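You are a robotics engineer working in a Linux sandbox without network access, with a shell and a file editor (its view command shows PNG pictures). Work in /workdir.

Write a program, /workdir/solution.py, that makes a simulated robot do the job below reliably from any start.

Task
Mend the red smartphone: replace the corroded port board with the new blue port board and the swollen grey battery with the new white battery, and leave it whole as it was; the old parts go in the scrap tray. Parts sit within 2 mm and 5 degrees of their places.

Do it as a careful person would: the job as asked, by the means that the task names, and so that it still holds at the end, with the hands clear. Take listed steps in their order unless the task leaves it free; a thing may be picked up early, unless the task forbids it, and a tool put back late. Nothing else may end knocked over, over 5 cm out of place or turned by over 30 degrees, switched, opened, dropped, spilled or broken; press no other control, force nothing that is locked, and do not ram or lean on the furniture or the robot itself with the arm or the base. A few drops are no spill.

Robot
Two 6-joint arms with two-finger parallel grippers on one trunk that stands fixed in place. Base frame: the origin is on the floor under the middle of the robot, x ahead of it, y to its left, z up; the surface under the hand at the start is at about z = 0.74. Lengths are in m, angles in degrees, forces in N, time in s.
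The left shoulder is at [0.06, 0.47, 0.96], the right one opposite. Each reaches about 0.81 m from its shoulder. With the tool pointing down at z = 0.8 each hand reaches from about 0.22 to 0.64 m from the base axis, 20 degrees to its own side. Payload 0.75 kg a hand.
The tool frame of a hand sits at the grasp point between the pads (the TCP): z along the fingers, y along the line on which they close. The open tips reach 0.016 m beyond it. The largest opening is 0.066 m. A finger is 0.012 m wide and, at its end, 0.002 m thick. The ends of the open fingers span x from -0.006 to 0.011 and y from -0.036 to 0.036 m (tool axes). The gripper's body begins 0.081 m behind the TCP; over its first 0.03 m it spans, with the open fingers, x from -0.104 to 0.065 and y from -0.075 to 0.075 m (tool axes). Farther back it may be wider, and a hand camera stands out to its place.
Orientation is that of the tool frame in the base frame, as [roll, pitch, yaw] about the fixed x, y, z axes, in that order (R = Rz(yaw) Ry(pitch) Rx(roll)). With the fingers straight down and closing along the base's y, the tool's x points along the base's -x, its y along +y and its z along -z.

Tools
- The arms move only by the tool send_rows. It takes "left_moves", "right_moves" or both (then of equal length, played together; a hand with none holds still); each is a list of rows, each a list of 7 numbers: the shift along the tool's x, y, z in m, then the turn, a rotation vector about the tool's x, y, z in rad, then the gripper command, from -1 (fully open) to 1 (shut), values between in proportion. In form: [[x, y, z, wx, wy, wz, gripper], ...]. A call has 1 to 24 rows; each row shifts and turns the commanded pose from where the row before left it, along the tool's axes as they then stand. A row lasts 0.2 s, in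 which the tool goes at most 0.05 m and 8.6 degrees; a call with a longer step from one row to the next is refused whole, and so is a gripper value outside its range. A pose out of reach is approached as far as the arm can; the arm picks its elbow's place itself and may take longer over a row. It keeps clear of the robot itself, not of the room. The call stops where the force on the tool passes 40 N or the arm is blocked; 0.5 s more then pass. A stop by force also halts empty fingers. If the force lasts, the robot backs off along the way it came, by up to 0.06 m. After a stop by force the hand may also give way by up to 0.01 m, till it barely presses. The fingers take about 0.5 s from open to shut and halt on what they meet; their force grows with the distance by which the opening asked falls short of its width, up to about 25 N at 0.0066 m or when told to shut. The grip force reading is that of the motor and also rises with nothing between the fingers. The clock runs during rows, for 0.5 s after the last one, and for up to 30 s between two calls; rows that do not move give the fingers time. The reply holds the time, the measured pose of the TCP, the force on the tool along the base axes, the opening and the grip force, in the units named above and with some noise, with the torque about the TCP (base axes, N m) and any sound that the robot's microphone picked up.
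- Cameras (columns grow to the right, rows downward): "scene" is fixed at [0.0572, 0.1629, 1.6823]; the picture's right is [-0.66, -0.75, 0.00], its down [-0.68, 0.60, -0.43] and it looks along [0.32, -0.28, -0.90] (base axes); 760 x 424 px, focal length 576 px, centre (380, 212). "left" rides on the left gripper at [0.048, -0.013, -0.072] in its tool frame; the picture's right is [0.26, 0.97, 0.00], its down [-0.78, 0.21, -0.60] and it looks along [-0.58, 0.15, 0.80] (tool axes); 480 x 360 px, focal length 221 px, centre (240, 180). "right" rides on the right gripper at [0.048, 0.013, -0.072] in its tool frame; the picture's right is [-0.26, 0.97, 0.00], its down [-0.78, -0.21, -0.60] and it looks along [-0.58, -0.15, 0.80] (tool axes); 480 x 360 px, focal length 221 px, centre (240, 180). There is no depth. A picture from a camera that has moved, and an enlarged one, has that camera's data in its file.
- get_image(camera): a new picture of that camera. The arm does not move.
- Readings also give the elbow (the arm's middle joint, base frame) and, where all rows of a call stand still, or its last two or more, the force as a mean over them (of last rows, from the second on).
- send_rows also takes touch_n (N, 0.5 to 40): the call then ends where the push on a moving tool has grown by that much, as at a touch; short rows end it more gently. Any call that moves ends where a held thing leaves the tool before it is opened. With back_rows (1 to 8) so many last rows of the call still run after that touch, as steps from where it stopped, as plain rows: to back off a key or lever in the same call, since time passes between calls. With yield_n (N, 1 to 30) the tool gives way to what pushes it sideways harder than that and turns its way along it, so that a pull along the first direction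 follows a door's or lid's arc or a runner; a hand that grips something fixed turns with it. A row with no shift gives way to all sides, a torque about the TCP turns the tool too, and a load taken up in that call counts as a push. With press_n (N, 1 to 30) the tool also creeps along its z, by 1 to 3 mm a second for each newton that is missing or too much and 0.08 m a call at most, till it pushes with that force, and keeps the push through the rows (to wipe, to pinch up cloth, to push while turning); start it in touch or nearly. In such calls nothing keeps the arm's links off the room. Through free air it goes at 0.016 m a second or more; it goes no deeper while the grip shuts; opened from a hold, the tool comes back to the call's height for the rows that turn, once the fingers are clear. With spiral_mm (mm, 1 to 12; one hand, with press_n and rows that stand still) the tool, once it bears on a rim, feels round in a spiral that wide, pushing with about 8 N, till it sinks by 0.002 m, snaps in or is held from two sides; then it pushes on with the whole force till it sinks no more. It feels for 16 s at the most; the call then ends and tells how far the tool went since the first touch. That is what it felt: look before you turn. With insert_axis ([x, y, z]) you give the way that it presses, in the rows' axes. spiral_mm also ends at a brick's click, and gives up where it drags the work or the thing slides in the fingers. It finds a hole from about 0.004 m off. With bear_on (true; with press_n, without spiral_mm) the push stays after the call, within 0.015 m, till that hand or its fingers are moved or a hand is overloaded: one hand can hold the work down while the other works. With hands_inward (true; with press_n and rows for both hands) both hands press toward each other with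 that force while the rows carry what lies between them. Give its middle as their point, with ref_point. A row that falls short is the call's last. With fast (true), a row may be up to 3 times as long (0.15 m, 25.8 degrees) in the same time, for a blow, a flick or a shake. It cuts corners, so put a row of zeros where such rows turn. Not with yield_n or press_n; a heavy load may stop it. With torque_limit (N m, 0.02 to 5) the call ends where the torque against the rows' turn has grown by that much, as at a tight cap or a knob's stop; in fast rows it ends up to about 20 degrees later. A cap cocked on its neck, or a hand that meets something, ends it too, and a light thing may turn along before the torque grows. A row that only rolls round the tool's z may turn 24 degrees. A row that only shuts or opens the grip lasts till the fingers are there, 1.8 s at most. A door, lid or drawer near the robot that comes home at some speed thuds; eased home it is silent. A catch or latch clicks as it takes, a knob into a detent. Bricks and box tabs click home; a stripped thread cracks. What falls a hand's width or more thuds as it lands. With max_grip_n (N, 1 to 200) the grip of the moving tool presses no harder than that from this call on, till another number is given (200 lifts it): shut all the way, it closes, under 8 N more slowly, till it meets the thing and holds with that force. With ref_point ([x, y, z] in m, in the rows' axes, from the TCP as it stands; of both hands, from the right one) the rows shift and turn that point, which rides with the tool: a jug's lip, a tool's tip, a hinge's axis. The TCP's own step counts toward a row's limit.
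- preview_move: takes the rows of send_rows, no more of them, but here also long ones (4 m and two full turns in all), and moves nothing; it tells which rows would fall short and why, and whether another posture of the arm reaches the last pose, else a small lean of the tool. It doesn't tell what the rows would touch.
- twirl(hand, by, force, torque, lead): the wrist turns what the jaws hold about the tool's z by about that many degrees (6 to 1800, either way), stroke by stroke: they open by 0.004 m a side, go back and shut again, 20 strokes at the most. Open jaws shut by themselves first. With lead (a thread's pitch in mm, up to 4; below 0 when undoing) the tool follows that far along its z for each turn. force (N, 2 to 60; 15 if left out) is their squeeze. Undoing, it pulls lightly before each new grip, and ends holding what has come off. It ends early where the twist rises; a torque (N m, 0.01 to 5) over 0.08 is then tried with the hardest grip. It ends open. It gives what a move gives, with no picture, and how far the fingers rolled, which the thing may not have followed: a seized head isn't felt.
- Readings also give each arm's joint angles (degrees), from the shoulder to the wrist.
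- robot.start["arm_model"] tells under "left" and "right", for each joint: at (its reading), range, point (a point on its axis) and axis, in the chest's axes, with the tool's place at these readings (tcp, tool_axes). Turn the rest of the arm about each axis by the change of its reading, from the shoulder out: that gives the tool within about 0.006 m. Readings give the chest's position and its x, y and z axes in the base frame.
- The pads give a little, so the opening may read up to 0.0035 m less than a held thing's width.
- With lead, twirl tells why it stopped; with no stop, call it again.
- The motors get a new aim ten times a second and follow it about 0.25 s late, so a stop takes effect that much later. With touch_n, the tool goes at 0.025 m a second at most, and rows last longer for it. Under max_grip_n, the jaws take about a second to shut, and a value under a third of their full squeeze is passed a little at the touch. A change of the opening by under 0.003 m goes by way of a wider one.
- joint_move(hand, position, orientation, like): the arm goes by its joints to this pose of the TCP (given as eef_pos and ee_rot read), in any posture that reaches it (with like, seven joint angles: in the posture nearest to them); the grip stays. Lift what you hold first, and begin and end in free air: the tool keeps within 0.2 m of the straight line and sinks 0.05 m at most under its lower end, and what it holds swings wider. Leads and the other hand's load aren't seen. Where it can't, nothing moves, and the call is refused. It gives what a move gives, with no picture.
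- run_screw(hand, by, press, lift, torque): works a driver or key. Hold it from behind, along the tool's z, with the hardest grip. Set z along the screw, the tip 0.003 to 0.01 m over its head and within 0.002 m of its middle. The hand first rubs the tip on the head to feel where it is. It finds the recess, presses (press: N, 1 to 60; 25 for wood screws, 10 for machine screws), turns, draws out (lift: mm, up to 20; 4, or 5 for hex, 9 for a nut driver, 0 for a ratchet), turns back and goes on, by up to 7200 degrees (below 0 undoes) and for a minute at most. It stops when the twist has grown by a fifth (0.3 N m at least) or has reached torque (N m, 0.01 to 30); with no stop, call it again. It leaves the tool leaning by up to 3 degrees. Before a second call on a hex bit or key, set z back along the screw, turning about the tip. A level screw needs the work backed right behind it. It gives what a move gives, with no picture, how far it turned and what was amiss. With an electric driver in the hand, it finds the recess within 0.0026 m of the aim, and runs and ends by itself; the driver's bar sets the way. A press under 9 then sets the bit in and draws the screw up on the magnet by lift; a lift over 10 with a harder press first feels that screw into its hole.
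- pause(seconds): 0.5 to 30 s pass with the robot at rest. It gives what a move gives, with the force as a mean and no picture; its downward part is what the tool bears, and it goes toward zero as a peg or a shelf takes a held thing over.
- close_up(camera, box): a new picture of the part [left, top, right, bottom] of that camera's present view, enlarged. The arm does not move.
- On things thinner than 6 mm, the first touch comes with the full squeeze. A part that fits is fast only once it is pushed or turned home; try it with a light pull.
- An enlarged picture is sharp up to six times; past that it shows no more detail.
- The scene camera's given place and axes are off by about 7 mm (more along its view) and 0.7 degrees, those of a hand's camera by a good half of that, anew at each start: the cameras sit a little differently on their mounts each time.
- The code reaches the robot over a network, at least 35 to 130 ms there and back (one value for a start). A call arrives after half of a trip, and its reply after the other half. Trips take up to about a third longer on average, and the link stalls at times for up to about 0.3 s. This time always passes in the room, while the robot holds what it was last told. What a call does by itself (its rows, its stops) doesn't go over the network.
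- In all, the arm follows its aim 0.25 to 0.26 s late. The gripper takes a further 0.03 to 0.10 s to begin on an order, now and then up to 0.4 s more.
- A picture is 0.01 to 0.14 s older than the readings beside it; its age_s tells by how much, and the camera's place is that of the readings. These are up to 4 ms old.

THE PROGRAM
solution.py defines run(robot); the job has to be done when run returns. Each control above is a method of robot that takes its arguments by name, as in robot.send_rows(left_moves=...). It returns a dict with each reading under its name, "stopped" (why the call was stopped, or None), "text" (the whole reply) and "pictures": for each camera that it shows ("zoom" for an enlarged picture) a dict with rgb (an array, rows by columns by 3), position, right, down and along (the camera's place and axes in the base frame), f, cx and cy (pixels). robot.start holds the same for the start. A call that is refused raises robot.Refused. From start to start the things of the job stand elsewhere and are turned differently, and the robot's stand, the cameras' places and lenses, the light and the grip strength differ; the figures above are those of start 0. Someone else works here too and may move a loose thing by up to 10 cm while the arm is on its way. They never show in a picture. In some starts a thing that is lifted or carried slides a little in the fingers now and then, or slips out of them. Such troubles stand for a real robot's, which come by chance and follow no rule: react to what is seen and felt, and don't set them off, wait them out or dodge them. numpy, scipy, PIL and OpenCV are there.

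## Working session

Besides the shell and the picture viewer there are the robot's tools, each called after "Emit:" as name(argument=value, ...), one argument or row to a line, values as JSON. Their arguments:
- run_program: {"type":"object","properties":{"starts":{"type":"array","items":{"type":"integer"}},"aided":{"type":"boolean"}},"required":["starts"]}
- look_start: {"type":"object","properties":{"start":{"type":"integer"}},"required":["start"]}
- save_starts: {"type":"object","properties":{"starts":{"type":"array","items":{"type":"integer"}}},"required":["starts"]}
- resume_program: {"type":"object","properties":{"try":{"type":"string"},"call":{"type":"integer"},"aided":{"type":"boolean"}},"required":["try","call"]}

Start 0 reads:
clock: 0.0
left_eef_pos: [0.3283, 0.1316, 1.0499]
left_ee_rot: [179.0, -0.8, 179.9]
left_ft_force: [-0.1, 0.0, -0.3]
left_torque: [0.05, 0.01, 0.0]
left_width: 0.066
left_gripper_force: 0.1
left_joint angles: [51.6, 15.3, 0.0, 71.6, 0.0, 94.3, 51.4]
left_elbow: [0.1458, 0.3628, 1.2359]
right_eef_pos: [0.3634, -0.2059, 1.0273]
right_ee_rot: [-179.3, -0.8, -179.7]
right_ft_force: [-0.4, 0.9, -0.4]
right_torque: [0.03, -0.03, -0.01]
right_width: 0.0661
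right_gripper_force: 0.0
right_joint angles: [41.0, 9.2, 0.0, 84.5, 0.0, 87.4, 40.7]
right_elbow: [0.1409, -0.4017, 1.2467]
chest position: [-0.0001, -0.0001, 0.9601]
chest axes: [[1.0, 0.0004, 0.0], [-0.0004, 1.0, 0.0], [0.0, 0.0, 1.0]]
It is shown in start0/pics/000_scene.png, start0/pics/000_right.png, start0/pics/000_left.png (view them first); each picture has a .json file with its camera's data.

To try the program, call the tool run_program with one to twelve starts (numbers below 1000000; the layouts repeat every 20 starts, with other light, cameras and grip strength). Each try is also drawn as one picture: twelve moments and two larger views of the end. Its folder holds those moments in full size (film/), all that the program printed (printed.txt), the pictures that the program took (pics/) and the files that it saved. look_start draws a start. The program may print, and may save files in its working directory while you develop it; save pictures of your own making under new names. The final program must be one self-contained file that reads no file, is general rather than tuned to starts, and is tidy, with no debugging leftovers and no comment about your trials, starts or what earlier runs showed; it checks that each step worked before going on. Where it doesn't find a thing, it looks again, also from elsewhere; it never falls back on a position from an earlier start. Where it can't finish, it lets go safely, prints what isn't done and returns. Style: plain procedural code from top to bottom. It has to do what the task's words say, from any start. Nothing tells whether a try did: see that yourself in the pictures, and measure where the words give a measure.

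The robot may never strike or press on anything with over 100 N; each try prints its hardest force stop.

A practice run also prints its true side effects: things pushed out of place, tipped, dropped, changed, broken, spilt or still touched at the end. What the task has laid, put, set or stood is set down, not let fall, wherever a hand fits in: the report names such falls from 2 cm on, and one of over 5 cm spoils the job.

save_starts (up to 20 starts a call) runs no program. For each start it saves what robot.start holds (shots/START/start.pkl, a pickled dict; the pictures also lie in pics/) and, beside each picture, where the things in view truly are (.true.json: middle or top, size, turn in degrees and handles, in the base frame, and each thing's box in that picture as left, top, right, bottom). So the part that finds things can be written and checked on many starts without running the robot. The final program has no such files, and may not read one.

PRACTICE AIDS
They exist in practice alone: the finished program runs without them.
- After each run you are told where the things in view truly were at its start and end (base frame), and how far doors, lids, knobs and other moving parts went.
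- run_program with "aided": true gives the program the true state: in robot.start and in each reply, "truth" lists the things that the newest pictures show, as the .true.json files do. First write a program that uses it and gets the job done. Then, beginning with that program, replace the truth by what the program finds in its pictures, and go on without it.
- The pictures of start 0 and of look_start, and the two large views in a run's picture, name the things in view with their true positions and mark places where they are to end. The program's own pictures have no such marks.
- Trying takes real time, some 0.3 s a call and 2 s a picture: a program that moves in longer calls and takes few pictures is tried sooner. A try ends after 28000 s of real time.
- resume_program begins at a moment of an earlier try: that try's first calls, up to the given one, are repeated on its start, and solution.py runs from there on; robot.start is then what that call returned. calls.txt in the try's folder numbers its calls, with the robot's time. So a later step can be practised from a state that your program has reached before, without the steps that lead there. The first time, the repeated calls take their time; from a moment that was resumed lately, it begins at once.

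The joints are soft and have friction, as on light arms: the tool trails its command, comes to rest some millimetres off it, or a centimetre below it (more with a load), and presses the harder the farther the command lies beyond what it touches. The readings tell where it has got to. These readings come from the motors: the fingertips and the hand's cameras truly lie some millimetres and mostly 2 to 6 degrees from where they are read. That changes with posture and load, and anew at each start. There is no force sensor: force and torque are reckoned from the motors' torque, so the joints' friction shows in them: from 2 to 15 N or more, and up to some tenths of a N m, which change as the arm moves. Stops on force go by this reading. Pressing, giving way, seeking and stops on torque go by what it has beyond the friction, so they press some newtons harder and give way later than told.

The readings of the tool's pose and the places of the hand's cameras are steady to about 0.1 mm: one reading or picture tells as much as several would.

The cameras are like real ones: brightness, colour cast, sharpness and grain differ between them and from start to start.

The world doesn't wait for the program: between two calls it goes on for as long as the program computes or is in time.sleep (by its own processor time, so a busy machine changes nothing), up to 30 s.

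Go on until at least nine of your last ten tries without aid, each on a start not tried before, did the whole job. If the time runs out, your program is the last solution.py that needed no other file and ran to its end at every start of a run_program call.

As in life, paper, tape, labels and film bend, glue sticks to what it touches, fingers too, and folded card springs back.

```bash
cd /workdir; ls -laR . | head -50; cat start0/pics/*.json; nproc; python3 --version
```

```text
.:
total 16
drwxr-xr-x  4 agent agent 4096 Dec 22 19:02 .
drwxr-xr-x 22 root  root  4096 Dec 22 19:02 ..
drwxr-xr-x  2 agent agent 4096 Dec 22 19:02 pics
drwxr-xr-x  3 agent agent 4096 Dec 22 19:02 start0

./pics:
total 8
drwxr-xr-x 2 agent agent 4096 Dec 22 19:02 .
drwxr-xr-x 4 agent agent 4096 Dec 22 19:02 ..

./start0:
total 12
drwxr-xr-x 3 agent agent 4096 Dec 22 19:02 .
drwxr-xr-x 4 agent agent 4096 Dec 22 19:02 ..
drwxr-xr-x 2 agent agent 4096 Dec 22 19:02 pics

./start0/pics:
total 976
drwxr-xr-x 2 agent agent   4096 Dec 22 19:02 .
drwxr-xr-x 3 agent agent   4096 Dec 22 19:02 ..
-rw-r--r-- 1 agent agent    198 Jan  1  1970 000_left.json
-rw-r--r-- 1 agent agent 238282 Jan  1  1970 000_left.png
-rw-r--r-- 1 agent agent    200 Jan  1  1970 000_right.json
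-rw-r--r-- 1 agent agent 245664 Jan  1  1970 000_right.png
-rw-r--r-- 1 agent agent    196 Jan  1  1970 000_scene.json
-rw-r--r-- 1 agent agent 491016 Jan  1  1970 000_scene.png
{"position": [0.2815, 0.1178, 1.1227], "right": [-0.2533, 0.9672, 0.0192], "down": [0.7843, 0.1937, 0.5893], "along": [0.5662, 0.1644, -0.8077], "f": 221.2, "cx": 240.0, "cy": 180.0, "age_s": 0.108}{"position": [0.3161, -0.1918, 1.0997], "right": [0.2513, 0.9677, -0.0163], "down": [0.7851, -0.194, 0.5882], "along": [0.5662, -0.1606, -0.8085], "f": 221.2, "cx": 240.0, "cy": 180.0, "age_s": 0.121}{"position": [0.0572, 0.1629, 1.6823], "right": [-0.6624, -0.7491, 0.0], "down": [-0.6773, 0.5989, -0.4272], "along": [0.32, -0.283, -0.9041], "f": 576.5, "cx": 380.0, "cy": 212.0, "age_s": 0.119}2
Python 3.13.15
```

View /workdir/start0/pics/000_scene.png

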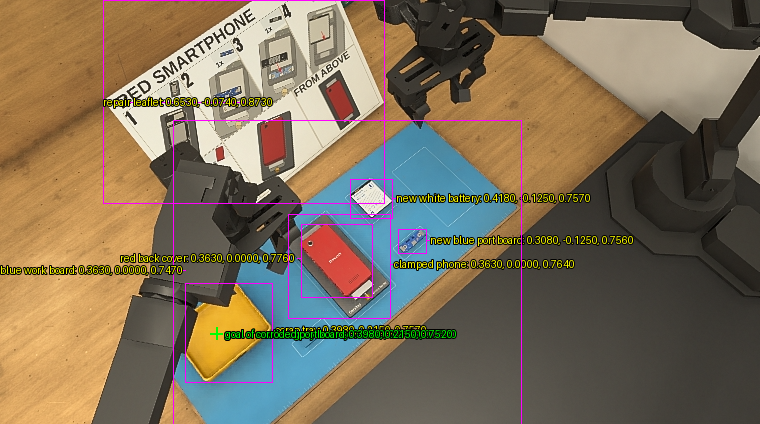

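View /workdir/start0/pics/000_right.png

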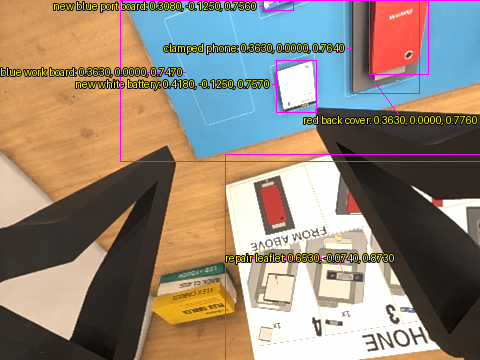

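View /workdir/start0/pics/000_left.png

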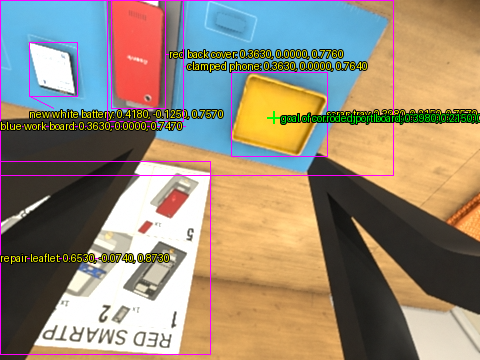

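Emit:
save_starts(
  starts=[0,1,2,3,4,5,6,7,8,9,10,11,12,13,14,15,16,17,18,19],
)

```text
shots/0: start.pkl, pics/000_scene.true.json, pics/000_right.true.json, pics/000_left.true.json
shots/1: start.pkl, pics/000_scene.true.json, pics/000_right.true.json, pics/000_left.true.json
shots/2: start.pkl, pics/000_scene.true.json, pics/000_right.true.json, pics/000_left.true.json
shots/3: start.pkl, pics/000_scene.true.json, pics/000_right.true.json, pics/000_left.true.json
shots/4: start.pkl, pics/000_scene.true.json, pics/000_right.true.json, pics/000_left.true.json
shots/5: start.pkl, pics/000_scene.true.json, pics/000_right.true.json, pics/000_left.true.json
shots/6: start.pkl, pics/000_scene.true.json, pics/000_right.true.json, pics/000_left.true.json
shots/7: start.pkl, pics/000_scene.true.json, pics/000_right.true.json, pics/000_left.true.json
shots/8: start.pkl, pics/000_scene.true.json, pics/000_right.true.json, pics/000_left.true.json
shots/9: start.pkl, pics/000_scene.true.json, pics/000_right.true.json, pics/000_left.true.json
shots/10: start.pkl, pics/000_scene.true.json, pics/000_right.true.json, pics/000_left.true.json
shots/11: start.pkl, pics/000_scene.true.json, pics/000_right.true.json, pics/000_left.true.json
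shots/12: start.pkl, pics/000_scene.true.json, pics/000_right.true.json, pics/000_left.true.json
shots/13: start.pkl, pics/000_scene.true.json, pics/000_right.true.json, pics/000_left.true.json
shots/14: start.pkl, pics/000_scene.true.json, pics/000_right.true.json, pics/000_left.true.json
shots/15: start.pkl, pics/000_scene.true.json, pics/000_right.true.json, pics/000_left.true.json
shots/16: start.pkl, pics/000_scene.true.json, pics/000_right.true.json, pics/000_left.true.json
shots/17: start.pkl, pics/000_scene.true.json, pics/000_right.true.json, pics/000_left.true.json
shots/18: start.pkl, pics/000_scene.true.json, pics/000_right.true.json, pics/000_left.true.json
shots/19: start.pkl, pics/000_scene.true.json, pics/000_right.true.json, pics/000_left.true.json
```

```bash
cd /workdir; ls -R shots | head -40; cat shots/0/*/*.true.json shots/0/*.true.json; ls pics | head
```

```text
shots:
0
1
10
11
12
13
14
15
16
17
18
19
2
3
4
5
6
7
8
9

shots/0:
pics
start.pkl

shots/0/pics:
000_left.json
000_left.png
000_left.true.json
000_right.json
000_right.png
000_right.true.json
000_scene.json
000_scene.png
000_scene.true.json

shots/1:
pics
start.pkl
{"time_s": 0.0, "things": [{"name": "new blue port board", "centre": [0.308, -0.125, 0.756], "size": [0.052, 0.016, 0.003], "yaw": -90.0, "tilt": 0, "foot_top_z": [0.755, 0.758]}, {"name": "new white battery", "centre": [0.418, -0.125, 0.757], "size": [0.05, 0.061, 0.005], "yaw": -90.0, "tilt": 0, "foot_top_z": [0.755, 0.76], "box": [29, 42, 77, 96]}, {"name": "red back cover", "centre": [0.363, 0.0, 0.776], "size": [0.06, 0.124, 0.01], "yaw": -90.0, "tilt": 0, "foot_top_z": [0.771, 0.781], "box": [111, 0, 165, 108]}, {"name": "scrap tray", "top": [0.398, 0.215, 0.752], "size": [0.12, 0.1], "yaw": -90.0}, {"name": "scrap tray",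 "centre": [0.398, 0.215, 0.757], "size": [0.13, 0.11, 0.018], "yaw": -90.0, "tilt": 0, "foot_top_z": [0.748, 0.766], "box": [231, 72, 327, 156]}, {"name": "clamped phone", "centre": [0.363, 0.0, 0.764], "size": [0.09, 0.176, 0.031], "yaw": -90.0, "tilt": 0, "foot_top_z": [0.748, 0.779], "box": [107, 0, 183, 121]}, {"name": "blue work board", "centre": [0.363, 0.0, 0.747], "size": [0.64, 0.27, 0.015], "yaw": -90.0, "tilt": 0, "foot_top_z": [0.74, 0.755], "box": [0, 0, 393, 175]}, {"name": "repair leaflet", "centre": [0.653, -0.074, 0.873], "size": [0.42, 0.193, 0.265], "yaw": -87.0, "tilt": 0, "foot_top_z": [0.74, 1.005], "box": [0, 161, 210, 354]}]}{"time_s": 0.0, "things": [{"name": "new blue port board", "centre": [0.308, -0.125, 0.756], "size": [0.052, 0.016, 0.003], "yaw": -90.0, "tilt": 0, "foot_top_z": [0.755, 0.758], "box": [263, 0, 293, 10]}, {"name": "new white battery", "centre": [0.418, -0.125, 0.757], "size": [0.05, 0.061, 0.005], "yaw": -90.0, "tilt": 0, "foot_top_z": [0.755, 0.76], "box": [276, 60, 316, 112]}, {"name": "red back cover", "centre": [0.363, 0.0, 0.776], "size": [0.06, 0.124, 0.01], "yaw": -90.0, "tilt": 0, "foot_top_z": [0.771, 0.781], "box": [369, 0, 428, 74]}, {"name": "scrap tray", "top": [0.398, 0.215, 0.752], "size": [0.12, 0.1], "yaw": -90.0}, {"name": "scrap tray", "centre": [0.398, 0.215, 0.757], "size": [0.13, 0.11, 0.018], "yaw": -90.0, "tilt": 0, "foot_top_z": [0.748, 0.766]}, {"name": "clamped phone", "centre": [0.363, 0.0, 0.764], "size": [0.09, 0.176, 0.031], "yaw": -90.0, "tilt": 0, "foot_top_z": [0.748, 0.779], "box": [351, 0, 419, 93]}, {"name": "blue work board", "centre": [0.363, 0.0, 0.747], "size": [0.64, 0.27, 0.015], "yaw": -90.0, "tilt": 0, "foot_top_z": [0.74, 0.755], "box": [120, 0, 480, 161]}, {"name": "repair leaflet",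 "centre": [0.653, -0.074, 0.873], "size": [0.42, 0.193, 0.265], "yaw": -87.0, "tilt": 0, "foot_top_z": [0.74, 1.005], "box": [225, 154, 480, 360]}]}{"time_s": 0.0, "things": [{"name": "new blue port board", "centre": [0.308, -0.125, 0.756], "size": [0.052, 0.016, 0.003], "yaw": -90.0, "tilt": 0, "foot_top_z": [0.755, 0.758], "box": [398, 229, 426, 253]}, {"name": "new white battery", "centre": [0.418, -0.125, 0.757], "size": [0.05, 0.061, 0.005], "yaw": -90.0, "tilt": 0, "foot_top_z": [0.755, 0.76], "box": [350, 179, 392, 218]}, {"name": "red back cover", "centre": [0.363, 0.0, 0.776], "size": [0.06, 0.124, 0.01], "yaw": -90.0, "tilt": 0, "foot_top_z": [0.771, 0.781], "box": [301, 224, 372, 297]}, {"name": "scrap tray", "top": [0.398, 0.215, 0.752], "size": [0.12, 0.1], "yaw": -90.0}, {"name": "scrap tray", "centre": [0.398, 0.215, 0.757], "size": [0.13, 0.11, 0.018], "yaw": -90.0, "tilt": 0, "foot_top_z": [0.748, 0.766], "box": [185, 283, 272, 382]}, {"name": "clamped phone", "centre": [0.363, 0.0, 0.764], "size": [0.09, 0.176, 0.031], "yaw": -90.0, "tilt": 0, "foot_top_z": [0.748, 0.779], "box": [288, 214, 390, 318]}, {"name": "blue work board", "centre": [0.363, 0.0, 0.747], "size": [0.64, 0.27, 0.015], "yaw": -90.0, "tilt": 0, "foot_top_z": [0.74, 0.755], "box": [173, 120, 521, 424]}, {"name": "repair leaflet", "centre": [0.653, -0.074, 0.873], "size": [0.42, 0.193, 0.265], "yaw": -87.0, "tilt": 0, "foot_top_z": [0.74, 1.005], "box": [103, 0, 384, 203]}]}cat: 'shots/0/*.true.json': No such file or directory
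```

```bash
cd /workdir; python3 -c "
import pickle,json,numpy as np
from PIL import Image
s=pickle.load(open('shots/0/start.pkl','rb'))
for k,v in s.items():
    if k!='pictures': print(k,v)
print({c:{k:(v if k!='rgb' else v.shape) for k,v in p.items()} for c,p in s['pictures'].items()})
for i in range(20):
    t=json.load(open(f'shots/{i}/pics/000_scene.true.json'))
    print(i,[(x['name'][:14],x.get('centre'),x['yaw']) for x in t['things'] if 'centre' in x])
ims=[Image.open(f'shots/{i}/pics/000_scene.png') for i in range(20)]
for k in range(4):
    W=Image.new('RGB',(760*2,424*3))
    for j in range(5): W.paste(ims[k*5+j],((j%2)*760,(j//2)*424))
    W.save(f'pics/m{k}.png')
"

```

```text
stopped None
text clock: 0.0
left_eef_pos: [0.3283, 0.1316, 1.0499]
left_ee_rot: [179.0, -0.8, 179.9]
left_ft_force: [-0.1, 0.0, -0.3]
left_torque: [0.05, 0.01, 0.0]
left_width: 0.066
left_gripper_force: 0.1
left_joint angles: [51.6, 15.3, 0.0, 71.6, 0.0, 94.3, 51.4]
left_elbow: [0.1458, 0.3628, 1.2359]
right_eef_pos: [0.3634, -0.2059, 1.0273]
right_ee_rot: [-179.3, -0.8, -179.7]
right_ft_force: [-0.4, 0.9, -0.4]
right_torque: [0.03, -0.03, -0.01]
right_width: 0.0661
right_gripper_force: 0.0
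right_joint angles: [41.0, 9.2, 0.0, 84.5, 0.0, 87.4, 40.7]
right_elbow: [0.1409, -0.4017, 1.2467]
chest position: [-0.0001, -0.0001, 0.9601]
chest axes: [[1.0, 0.0004, 0.0], [-0.0004, 1.0, 0.0], [0.0, 0.0, 1.0]]
clock 0.0
left_eef_pos [0.3283, 0.1316, 1.0499]
left_ee_rot [179.0, -0.8, 179.9]
left_ft_force [-0.1, 0.0, -0.3]
left_torque [0.05, 0.01, 0.0]
left_width 0.066
left_gripper_force 0.1
left_joint angles [51.6, 15.3, 0.0, 71.6, 0.0, 94.3, 51.4]
left_elbow [0.1458, 0.3628, 1.2359]
right_eef_pos [0.3634, -0.2059, 1.0273]
right_ee_rot [-179.3, -0.8, -179.7]
right_ft_force [-0.4, 0.9, -0.4]
right_torque [0.03, -0.03, -0.01]
right_width 0.0661
right_gripper_force 0.0
right_joint angles [41.0, 9.2, 0.0, 84.5, 0.0, 87.4, 40.7]
right_elbow [0.1409, -0.4017, 1.2467]
chest position [-0.0001, -0.0001, 0.9601]
chest axes [[1.0, 0.0004, 0.0], [-0.0004, 1.0, 0.0], [0.0, 0.0, 1.0]]
arm_model {'left': {'at': [51.58, 15.34, 0.0, 71.59, 0.04, 94.33, 51.39], 'range': [[-175.0, 175.0], [-104.0, 70.0], [0.0, 0.0], [2.0, 178.0], [-175.0, 175.0], [-105.0, 126.0], [-175.0, 175.0]], 'point': [[0.06, 0.47, -0.0481], [0.06, 0.47, 0.0], [0.06, 0.47, 0.0], [0.145, 0.3628, 0.2736], [0.2691, 0.2064, 0.2843], [0.3311, 0.1281, 0.2896], [0.3297, 0.1299, 0.1849]], 'axis': [[0.0, 0.0, -1.0], [0.7835, 0.6214, 0.0], [0.0, 0.0, 0.0], [0.7835, 0.6214, 0.0], [-0.6205, 0.7824, -0.0535], [0.7835, 0.6214, -0.0007], [0.0142, -0.0168, 0.9998]], 'slides': [False, False, False, False, False, False, False], 'tcp': [0.3284, 0.1315, 0.0899], 'tool_axes': [[-0.9999, 0.0025, 0.0134], [0.0028, 0.9999, 0.0167], [-0.0134, 0.0168, -0.9998]]}, 'right': {'at': [41.01, 9.21, 0.0, 84.54, 0.03, 87.38, 40.71], 'range': [[-175.0, 175.0], [-104.0, 70.0], [0.0, 0.0], [2.0, 178.0], [-175.0, 175.0], [-105.0, 126.0], [-175.0, 175.0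]], 'point': [[0.06, -0.47, -0.048], [0.06, -0.47, 0.0], [0.06, -0.47, 0.0], [0.1406, -0.3999, 0.2866], [0.2912, -0.269, 0.2735], [0.3665, -0.2035, 0.267], [0.3649, -0.2048, 0.1623]], 'axis': [[0.0, 0.0, 1.0], [-0.6562, 0.7546, 0.0], [0.0, 0.0, 0.0], [-0.6562, 0.7546, 0.0], [0.753, 0.6548, -0.0653], [-0.6562, 0.7546, 0.0005], [-0.0151, -0.0125, -0.9998]], 'slides': [False, False, False, False, False, False, False], 'tcp': [0.3635, -0.206, 0.0673], 'tool_axes': [[-0.9999, -0.0045, 0.0144], [-0.0046, 0.9999, -0.0124], [-0.0143, -0.0125, -0.9998]]}}
{'scene': {'position': array([0.0572, 0.1629, 1.6823]), 'right': array([-0.6624, -0.7491,  0.    ]), 'down': array([-0.6773,  0.5989, -0.4272]), 'along': array([ 0.32  , -0.283 , -0.9041]), 'f': 576.5, 'cx': 380.0, 'cy': 212.0, 'age_s': 0.119, 'rgb': (424, 760, 3)}, 'right': {'position': array([ 0.3161, -0.1918,  1.0997]), 'right': array([ 0.2513,  0.9677, -0.0163]), 'down': array([ 0.7851, -0.194 ,  0.5882]), 'along': array([ 0.5662, -0.1606, -0.8085]), 'f': 221.2, 'cx': 240.0, 'cy': 180.0, 'age_s': 0.121, 'rgb': (360, 480, 3)}, 'left': {'position': array([0.2815, 0.1178, 1.1227]), 'right': array([-0.2533,  0.9672,  0.0192]), 'down': array([0.7843, 0.1937, 0.5893]), 'along': array([ 0.5662,  0.1644, -0.8077]), 'f': 221.2, 'cx': 240.0, 'cy': 180.0, 'age_s': 0.108, 'rgb': (360, 480, 3)}}
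0 [('new blue port ', [0.308, -0.125, 0.756], -90.0), ('new white batt', [0.418, -0.125, 0.757], -90.0), ('red back cover', [0.363, 0.0, 0.776], -90.0), ('scrap tray', [0.398, 0.215, 0.757], -90.0), ('clamped phone', [0.363, 0.0, 0.764], -90.0), ('blue work boar', [0.363, 0.0, 0.747], -90.0), ('repair leaflet', [0.653, -0.074, 0.873], -87.0)]
1 [('new blue port ', [0.358, -0.125, 0.756], -90.0), ('new white batt', [0.468, -0.125, 0.757], -90.0), ('red back cover', [0.413, 0.0, 0.776], -90.0), ('scrap tray', [0.448, 0.215, 0.757], -90.0), ('clamped phone', [0.413, 0.0, 0.764], -90.0), ('blue work boar', [0.413, 0.0, 0.747], -90.0), ('repair leaflet', [0.719, 0.017, 0.873], -96.0)]
2 [('new blue port ', [0.308, -0.125, 0.756], -90.0), ('new white batt', [0.418, -0.125, 0.757], -90.0), ('red back cover', [0.363, 0.0, 0.776], -90.0), ('clamped phone', [0.363, 0.0, 0.764], -90.0), ('blue work boar', [0.363, 0.0, 0.747], -90.0), ('scrap tray', [0.398, 0.215, 0.757], -90.0), ('repair leaflet', [0.632, -0.021, 0.873], -85.0)]
3 [('new blue port ', [0.308, -0.125, 0.756], -90.0), ('new white batt', [0.418, -0.125, 0.757], -90.0), ('red back cover', [0.363, 0.0, 0.776], -90.0), ('scrap tray', [0.398, 0.215, 0.757], -90.0), ('clamped phone', [0.363, 0.0, 0.764], -90.0), ('blue work boar', [0.363, 0.0, 0.747], -90.0), ('repair leaflet', [0.657, -0.024, 0.873], -93.0)]
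4 [('new blue port ', [0.308, -0.175, 0.756], -90.0), ('new white batt', [0.418, -0.175, 0.757], -90.0), ('red back cover', [0.363, -0.05, 0.776], -90.0), ('scrap tray', [0.398, 0.165, 0.757], -90.0), ('clamped phone', [0.363, -0.05, 0.764], -90.0), ('blue work boar', [0.363, -0.05, 0.747], -90.0), ('repair leaflet', [0.661, -0.038, 0.873], -90.0)]
5 [('new blue port ', [0.308, -0.175, 0.756], -90.0), ('new white batt', [0.418, -0.175, 0.757], -90.0), ('red back cover', [0.363, -0.05, 0.776], -90.0), ('clamped phone', [0.363, -0.05, 0.764], -90.0), ('blue work boar', [0.363, -0.05, 0.747], -90.0), ('scrap tray', [0.398, 0.165, 0.757], -90.0), ('repair leaflet', [0.654, -0.151, 0.873], -86.0)]
6 [('new blue port ', [0.308, -0.225, 0.756], -90.0), ('new white batt', [0.418, -0.225, 0.757], -90.0), ('red back cover', [0.363, -0.1, 0.776], -90.0), ('clamped phone', [0.363, -0.1, 0.764], -90.0), ('scrap tray', [0.398, 0.115, 0.757], -90.0), ('blue work boar', [0.363, -0.1, 0.747], -90.0), ('repair leaflet', [0.644, -0.183, 0.873], -94.0)]
7 [('new blue port ', [0.408, -0.125, 0.756], -90.0), ('new white batt', [0.518, -0.125, 0.757], -90.0), ('red back cover', [0.463, 0.0, 0.776], -90.0), ('clamped phone', [0.463, 0.0, 0.764], -90.0), ('blue work boar', [0.463, 0.0, 0.747], -90.0), ('scrap tray', [0.498, 0.215, 0.757], -90.0)]
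8 [('new blue port ', [0.308, -0.125, 0.756], -90.0), ('new white batt', [0.418, -0.125, 0.757], -90.0), ('red back cover', [0.363, 0.0, 0.776], -90.0), ('scrap tray', [0.398, 0.215, 0.757], -90.0), ('clamped phone', [0.363, 0.0, 0.764], -90.0), ('blue work boar', [0.363, 0.0, 0.747], -90.0), ('repair leaflet', [0.653, -0.103, 0.873], -79.0)]
9 [('new blue port ', [0.358, -0.225, 0.756], -90.0), ('new white batt', [0.468, -0.225, 0.757], -90.0), ('red back cover', [0.413, -0.1, 0.776], -90.0), ('scrap tray', [0.448, 0.115, 0.757], -90.0), ('clamped phone', [0.413, -0.1, 0.764], -90.0), ('blue work boar', [0.413, -0.1, 0.747], -90.0), ('repair leaflet', [0.674, -0.16, 0.873], -91.0)]
10 [('new blue port ', [0.308, -0.225, 0.756], -90.0), ('new white batt', [0.418, -0.225, 0.757], -90.0), ('red back cover', [0.363, -0.1, 0.776], -90.0), ('clamped phone', [0.363, -0.1, 0.764], -90.0), ('scrap tray', [0.398, 0.115, 0.757], -90.0), ('blue work boar', [0.363, -0.1, 0.747], -90.0), ('repair leaflet', [0.656, -0.081, 0.873], -79.0)]
11 [('new blue port ', [0.308, -0.125, 0.756], -90.0), ('new white batt', [0.418, -0.125, 0.757], -90.0), ('red back cover', [0.363, 0.0, 0.776], -90.0), ('clamped phone', [0.363, 0.0, 0.764], -90.0), ('blue work boar', [0.363, 0.0, 0.747], -90.0), ('scrap tray', [0.398, 0.215, 0.757], -90.0)]
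12 [('new blue port ', [0.358, -0.175, 0.756], -90.0), ('new white batt', [0.468, -0.175, 0.757], -90.0), ('red back cover', [0.413, -0.05, 0.776], -90.0), ('scrap tray', [0.448, 0.165, 0.757], -90.0), ('clamped phone', [0.413, -0.05, 0.764], -90.0), ('blue work boar', [0.413, -0.05, 0.747], -90.0), ('repair leaflet', [0.667, -0.014, 0.873], -90.0)]
13 [('new blue port ', [0.308, -0.125, 0.756], -90.0), ('new white batt', [0.418, -0.125, 0.757], -90.0), ('red back cover', [0.363, 0.0, 0.776], -90.0), ('clamped phone', [0.363, 0.0, 0.764], -90.0), ('blue work boar', [0.363, 0.0, 0.747], -90.0), ('scrap tray', [0.398, 0.215, 0.757], -90.0), ('repair leaflet', [0.646, -0.046, 0.873], -91.0)]
14 [('new blue port ', [0.308, -0.125, 0.756], -90.0), ('new white batt', [0.418, -0.125, 0.757], -90.0), ('red back cover', [0.363, 0.0, 0.776], -90.0), ('clamped phone', [0.363, 0.0, 0.764], -90.0), ('blue work boar', [0.363, 0.0, 0.747], -90.0), ('scrap tray', [0.398, 0.215, 0.757], -90.0), ('repair leaflet', [0.632, -0.023, 0.873], -87.0)]
15 [('new blue port ', [0.308, -0.125, 0.756], -90.0), ('new white batt', [0.418, -0.125, 0.757], -90.0), ('red back cover', [0.363, 0.0, 0.776], -90.0), ('scrap tray', [0.398, 0.215, 0.757], -90.0), ('clamped phone', [0.363, 0.0, 0.764], -90.0), ('blue work boar', [0.363, 0.0, 0.747], -90.0), ('repair leaflet', [0.652, -0.005, 0.873], -98.0)]
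16 [('new blue port ', [0.308, -0.175, 0.756], -90.0), ('new white batt', [0.418, -0.175, 0.757], -90.0), ('red back cover', [0.363, -0.05, 0.776], -90.0), ('scrap tray', [0.398, 0.165, 0.757], -90.0), ('clamped phone', [0.363, -0.05, 0.764], -90.0), ('blue work boar', [0.363, -0.05, 0.747], -90.0), ('repair leaflet', [0.636, 0.032, 0.873], -97.0)]
17 [('new blue port ', [0.308, -0.175, 0.756], -90.0), ('new white batt', [0.418, -0.175, 0.757], -90.0), ('red back cover', [0.363, -0.05, 0.776], -90.0), ('scrap tray', [0.398, 0.165, 0.757], -90.0), ('clamped phone', [0.363, -0.05, 0.764], -90.0), ('blue work boar', [0.363, -0.05, 0.747], -90.0), ('repair leaflet', [0.667, -0.007, 0.873], -75.0)]
18 [('new blue port ', [0.308, -0.125, 0.756], -90.0), ('new white batt', [0.418, -0.125, 0.757], -90.0), ('red back cover', [0.363, 0.0, 0.776], -90.0), ('clamped phone', [0.363, 0.0, 0.764], -90.0), ('blue work boar', [0.363, 0.0, 0.747], -90.0), ('scrap tray', [0.398, 0.215, 0.757], -90.0), ('repair leaflet', [0.657, 0.044, 0.873], -84.0)]
19 [('new blue port ', [0.408, -0.125, 0.756], -90.0), ('new white batt', [0.518, -0.125, 0.757], -90.0), ('red back cover', [0.463, 0.0, 0.776], -90.0), ('scrap tray', [0.498, 0.215, 0.757], -90.0), ('clamped phone', [0.463, 0.0, 0.764], -90.0), ('blue work boar', [0.463, 0.0, 0.747], -90.0)]
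```

View /workdir/pics/m0.png

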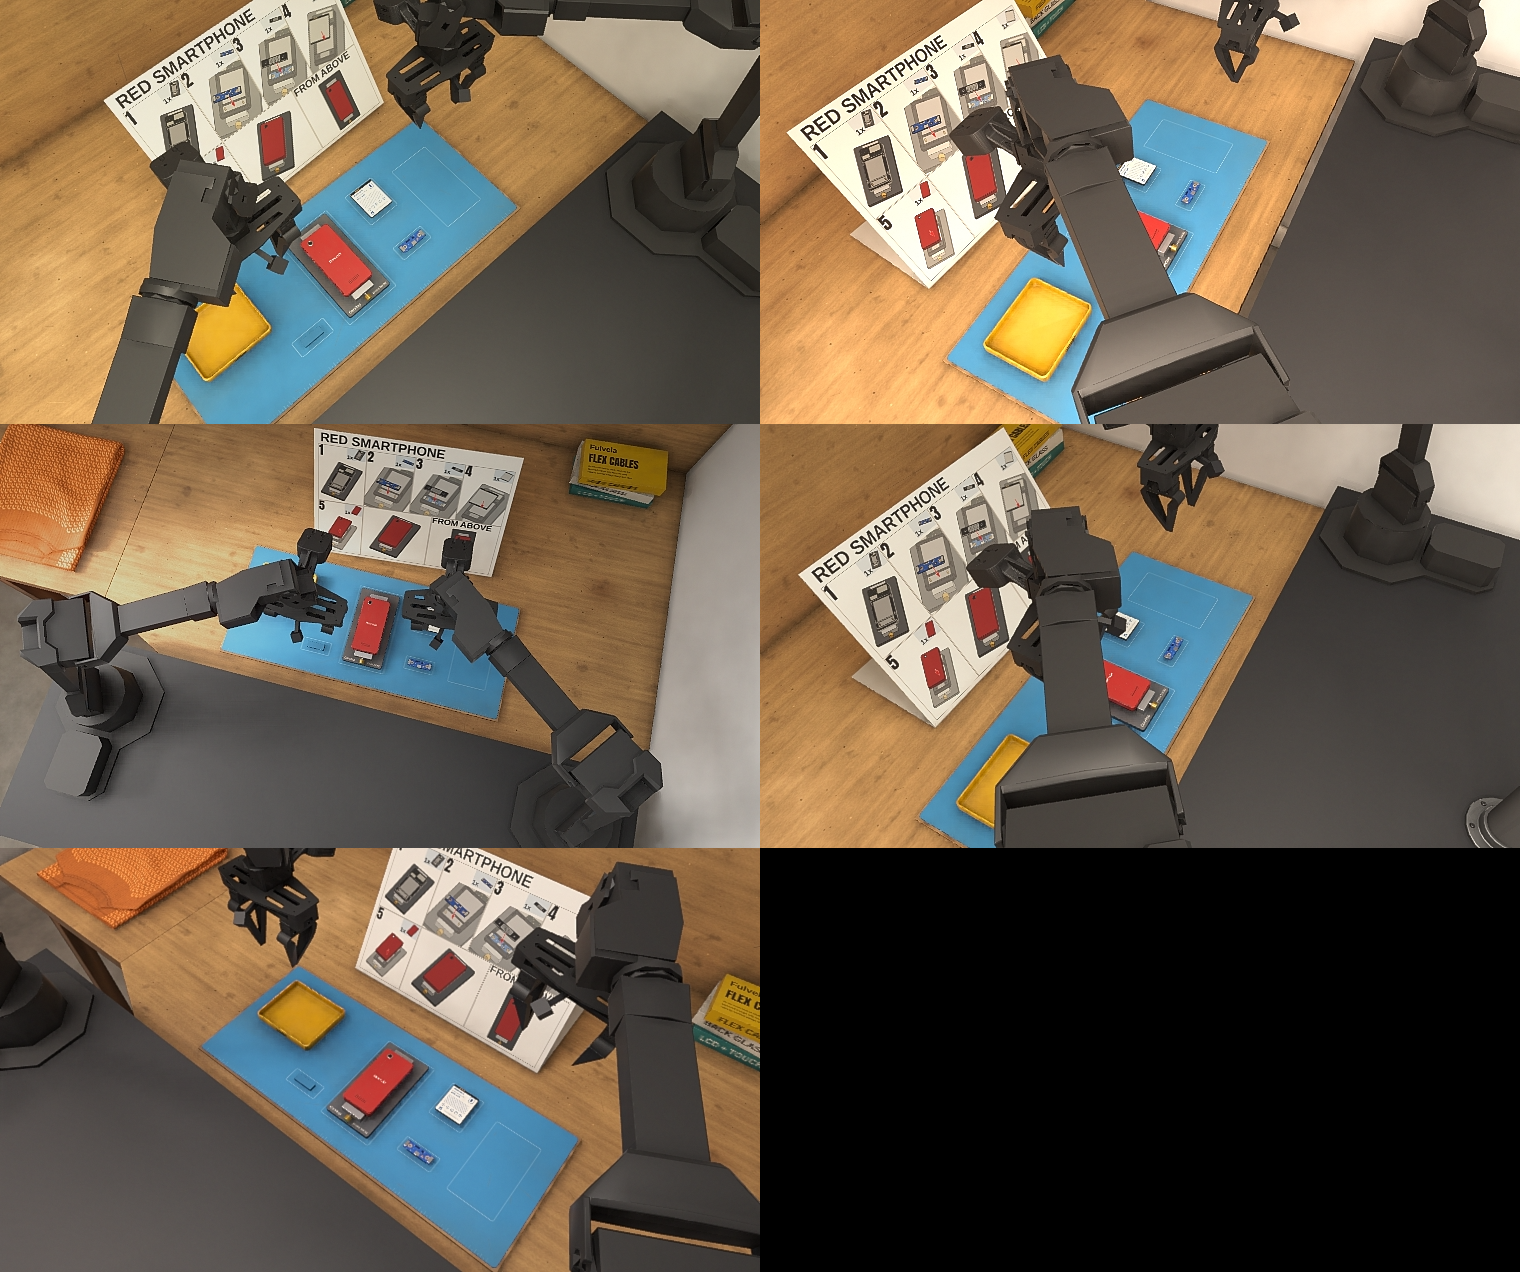

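```bash
cd /workdir; cat > solution.py <<'EOF'
import numpy as np
from PIL import Image
def run(robot):
    print([m for m in dir(robot) if not m.startswith('_')])
    for t in robot.start.get('truth',[]): print(t)
    for n,box in enumerate([[310,0,420,80],[360,15,470,95],[420,20,530,100],[310,70,420,150],[410,80,520,160],[330,160,420,255],[280,200,350,245],[390,215,450,260]]):
        r=robot.close_up(camera='scene',box=box)
        p=r['pictures']['zoom']
        print(r['text'], p['rgb'].shape, p['f'], p['cx'], p['cy'])
EOF
```

```text
(no output)
```

Emit:
run_program(
  starts=[2],
  aided=true,
)

```text
start 2: the program ran to its end; ended at 1 s after 8 calls; force stops 0; side effects: none; picture: runs/002_start2/film.png
truly, at the start (base frame, m): new blue port board middle [0.308, -0.125, 0.756], turned -90.0 degrees; new white battery middle [0.418, -0.125, 0.757], turned -90.0 degrees; red back cover middle [0.363, 0.0, 0.776], turned -90.0 degrees; scrap tray top [0.398, 0.215, 0.752], turned -90.0 degrees; clamped phone middle [0.363, 0.0, 0.764], turned -90.0 degrees; blue work board middle [0.363, 0.0, 0.747], turned -90.0 degrees; scrap tray middle [0.398, 0.215, 0.757], turned -90.0 degrees; repair leaflet middle [0.632, -0.021, 0.873], turned -85.0 degrees
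truly, at the end (base frame, m): new blue port board middle [0.308, -0.125, 0.756], turned -90.0 degrees; new white battery middle [0.418, -0.125, 0.757], turned -90.0 degrees; red back cover middle [0.363, 0.0, 0.776], turned -90.0 degrees; scrap tray top [0.398, 0.215, 0.752], turned -90.0 degrees; clamped phone middle [0.363, 0.0, 0.764], turned -90.0 degrees; blue work board middle [0.363, 0.0, 0.747], turned -90.0 degrees; scrap tray middle [0.398, 0.215, 0.757], turned -90.0 degrees; repair leaflet middle [0.632, -0.021, 0.873], turned -85.0 degrees
['Refused', 'start']
{'name': 'new blue port board', 'centre': [0.308, -0.125, 0.756], 'size': [0.052, 0.016, 0.003], 'yaw': -90.0, 'tilt': 0, 'foot_top_z': [0.755, 0.758]}
{'name': 'new white battery', 'centre': [0.418, -0.125, 0.757], 'size': [0.05, 0.061, 0.005], 'yaw': -90.0, 'tilt': 0, 'foot_top_z': [0.755, 0.76]}
{'name': 'red back cover', 'centre': [0.363, 0.0, 0.776], 'size': [0.06, 0.124, 0.01], 'yaw': -90.0, 'tilt': 0, 'foot_top_z': [0.771, 0.781]}
{'name': 'scrap tray', 'top': [0.398, 0.215, 0.752], 'size': [0.12, 0.1], 'yaw': -90.0}
{'name': 'clamped phone', 'centre': [0.363, 0.0, 0.764], 'size': [0.09, 0.176, 0.031], 'yaw': -90.0, 'tilt': 0, 'foot_top_z': [0.748, 0.779]}
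{'name': 'blue work board', 'centre': [0.363, 0.0, 0.747], 'size': [0.64, 0.27, 0.015], 'yaw': -90.0, 'tilt': 0, 'foot_top_z': [0.74, 0.755]}
{'name': 'scrap tray', 'centre': [0.398, 0.215, 0.757], 'size': [0.13, 0.11, 0.018], 'yaw': -90.0, 'tilt': 0, 'foot_top_z': [0.748, 0.766]}
{'name': 'repair leaflet', 'centre': [0.632, -0.021, 0.873], 'size': [0.42, 0.193, 0.265], 'yaw': -85.0, 'tilt': 0, 'foot_top_z': [0.74, 1.005]}
5.30 times; it has an f, cx and cy of its own (424, 760, 3) 3087.1 459.5 1123.6
5.30 times; it has an f, cx and cy of its own (424, 760, 3) 3087.1 194.5 1044.1
5.30 times; it has an f, cx and cy of its own (424, 760, 3) 3087.1 -123.5 1017.6
5.30 times; it has an f, cx and cy of its own (424, 760, 3) 3087.1 459.5 752.6
5.30 times; it has an f, cx and cy of its own (424, 760, 3) 3087.1 -70.5 699.6
4.46 times; it has an f, cx and cy of its own (424, 760, 3) 2599.6 402.3 232.1
9.42 times; it has an f, cx and cy of its own (424, 760, 3) 5488.1 992.4 113.1
9.42 times; it has an f, cx and cy of its own (424, 760, 3) 5488.1 3.1 -28.3
```

View /workdir/pics/m1.png

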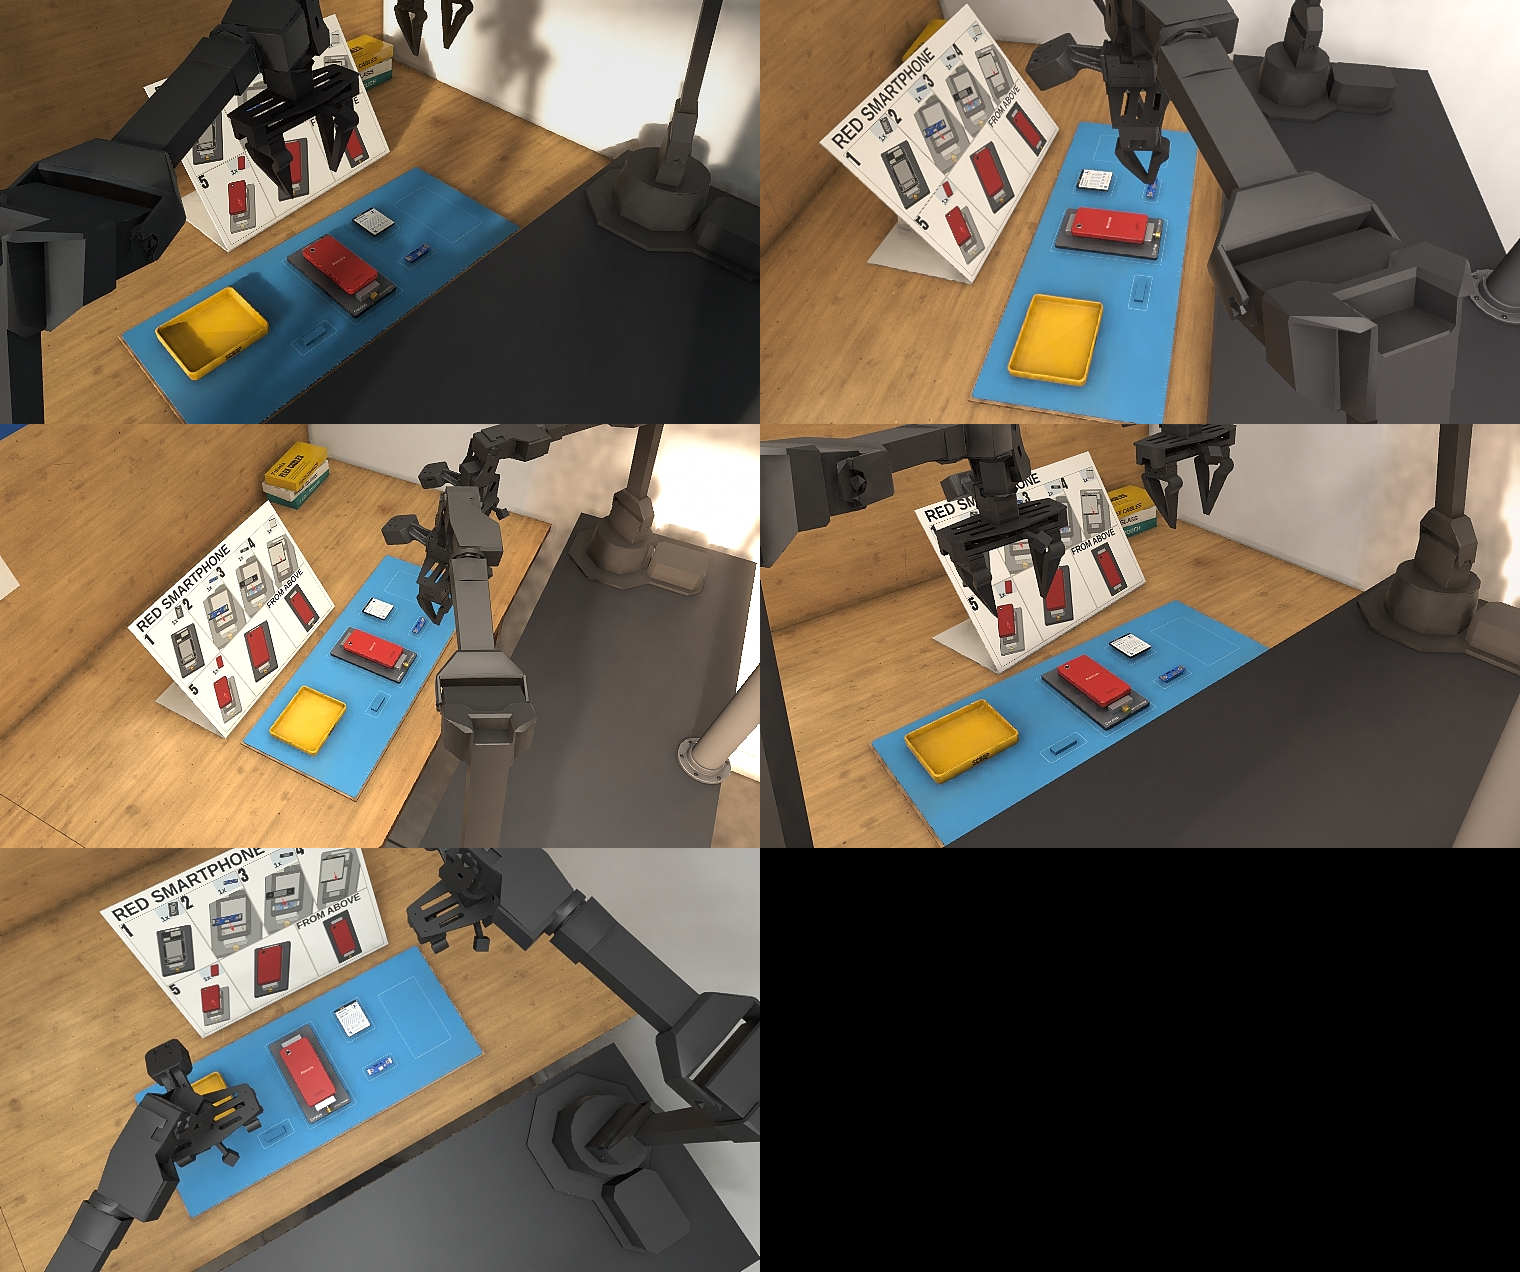

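```bash
cd /workdir; ls -R runs | head -50; cat > mont.py <<'EOF'
import sys
from PIL import Image
def mont(files,out,cols=2,scale=1.0):
    ims=[Image.open(f).convert('RGB') for f in files]
    if scale!=1: ims=[i.resize((int(i.width*scale),int(i.height*scale)),Image.LANCZOS) for i in ims]
    w=max(i.width for i in ims);h=max(i.height for i in ims)
    W=Image.new('RGB',(w*cols,h*((len(ims)+cols-1)//cols)))
    for j,i in enumerate(ims): W.paste(i,((j%cols)*w,(j//cols)*h))
    W.save(out)
if __name__=='__main__':
    mont(sys.argv[4:],sys.argv[1],int(sys.argv[2]),float(sys.argv[3]))
EOF
python3 mont.py pics/a.png 2 1 $(ls runs/002_start2/pics/*zoom*.png)
```

```text
runs:
002_start2

runs/002_start2:
calls.txt
film
film.png
pics
printed.txt
solution.py

runs/002_start2/film:
00_0s.png
01_0s.png
02_0s.png
03_0s.png
04_0s.png
05_0s.png
06_1s.png
07_1s.png
08_1s.png
09_1s.png
10_1s.png
11_1s.png

runs/002_start2/pics:
000_left.json
000_left.png
000_right.json
000_right.png
000_scene.json
000_scene.png
001_zoom.json
001_zoom.png
002_zoom.json
002_zoom.png
003_zoom.json
003_zoom.png
004_zoom.json
004_zoom.png
005_zoom.json
005_zoom.png
006_zoom.json
006_zoom.png
007_zoom.json
007_zoom.png
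008_zoom.json
008_zoom.png
```

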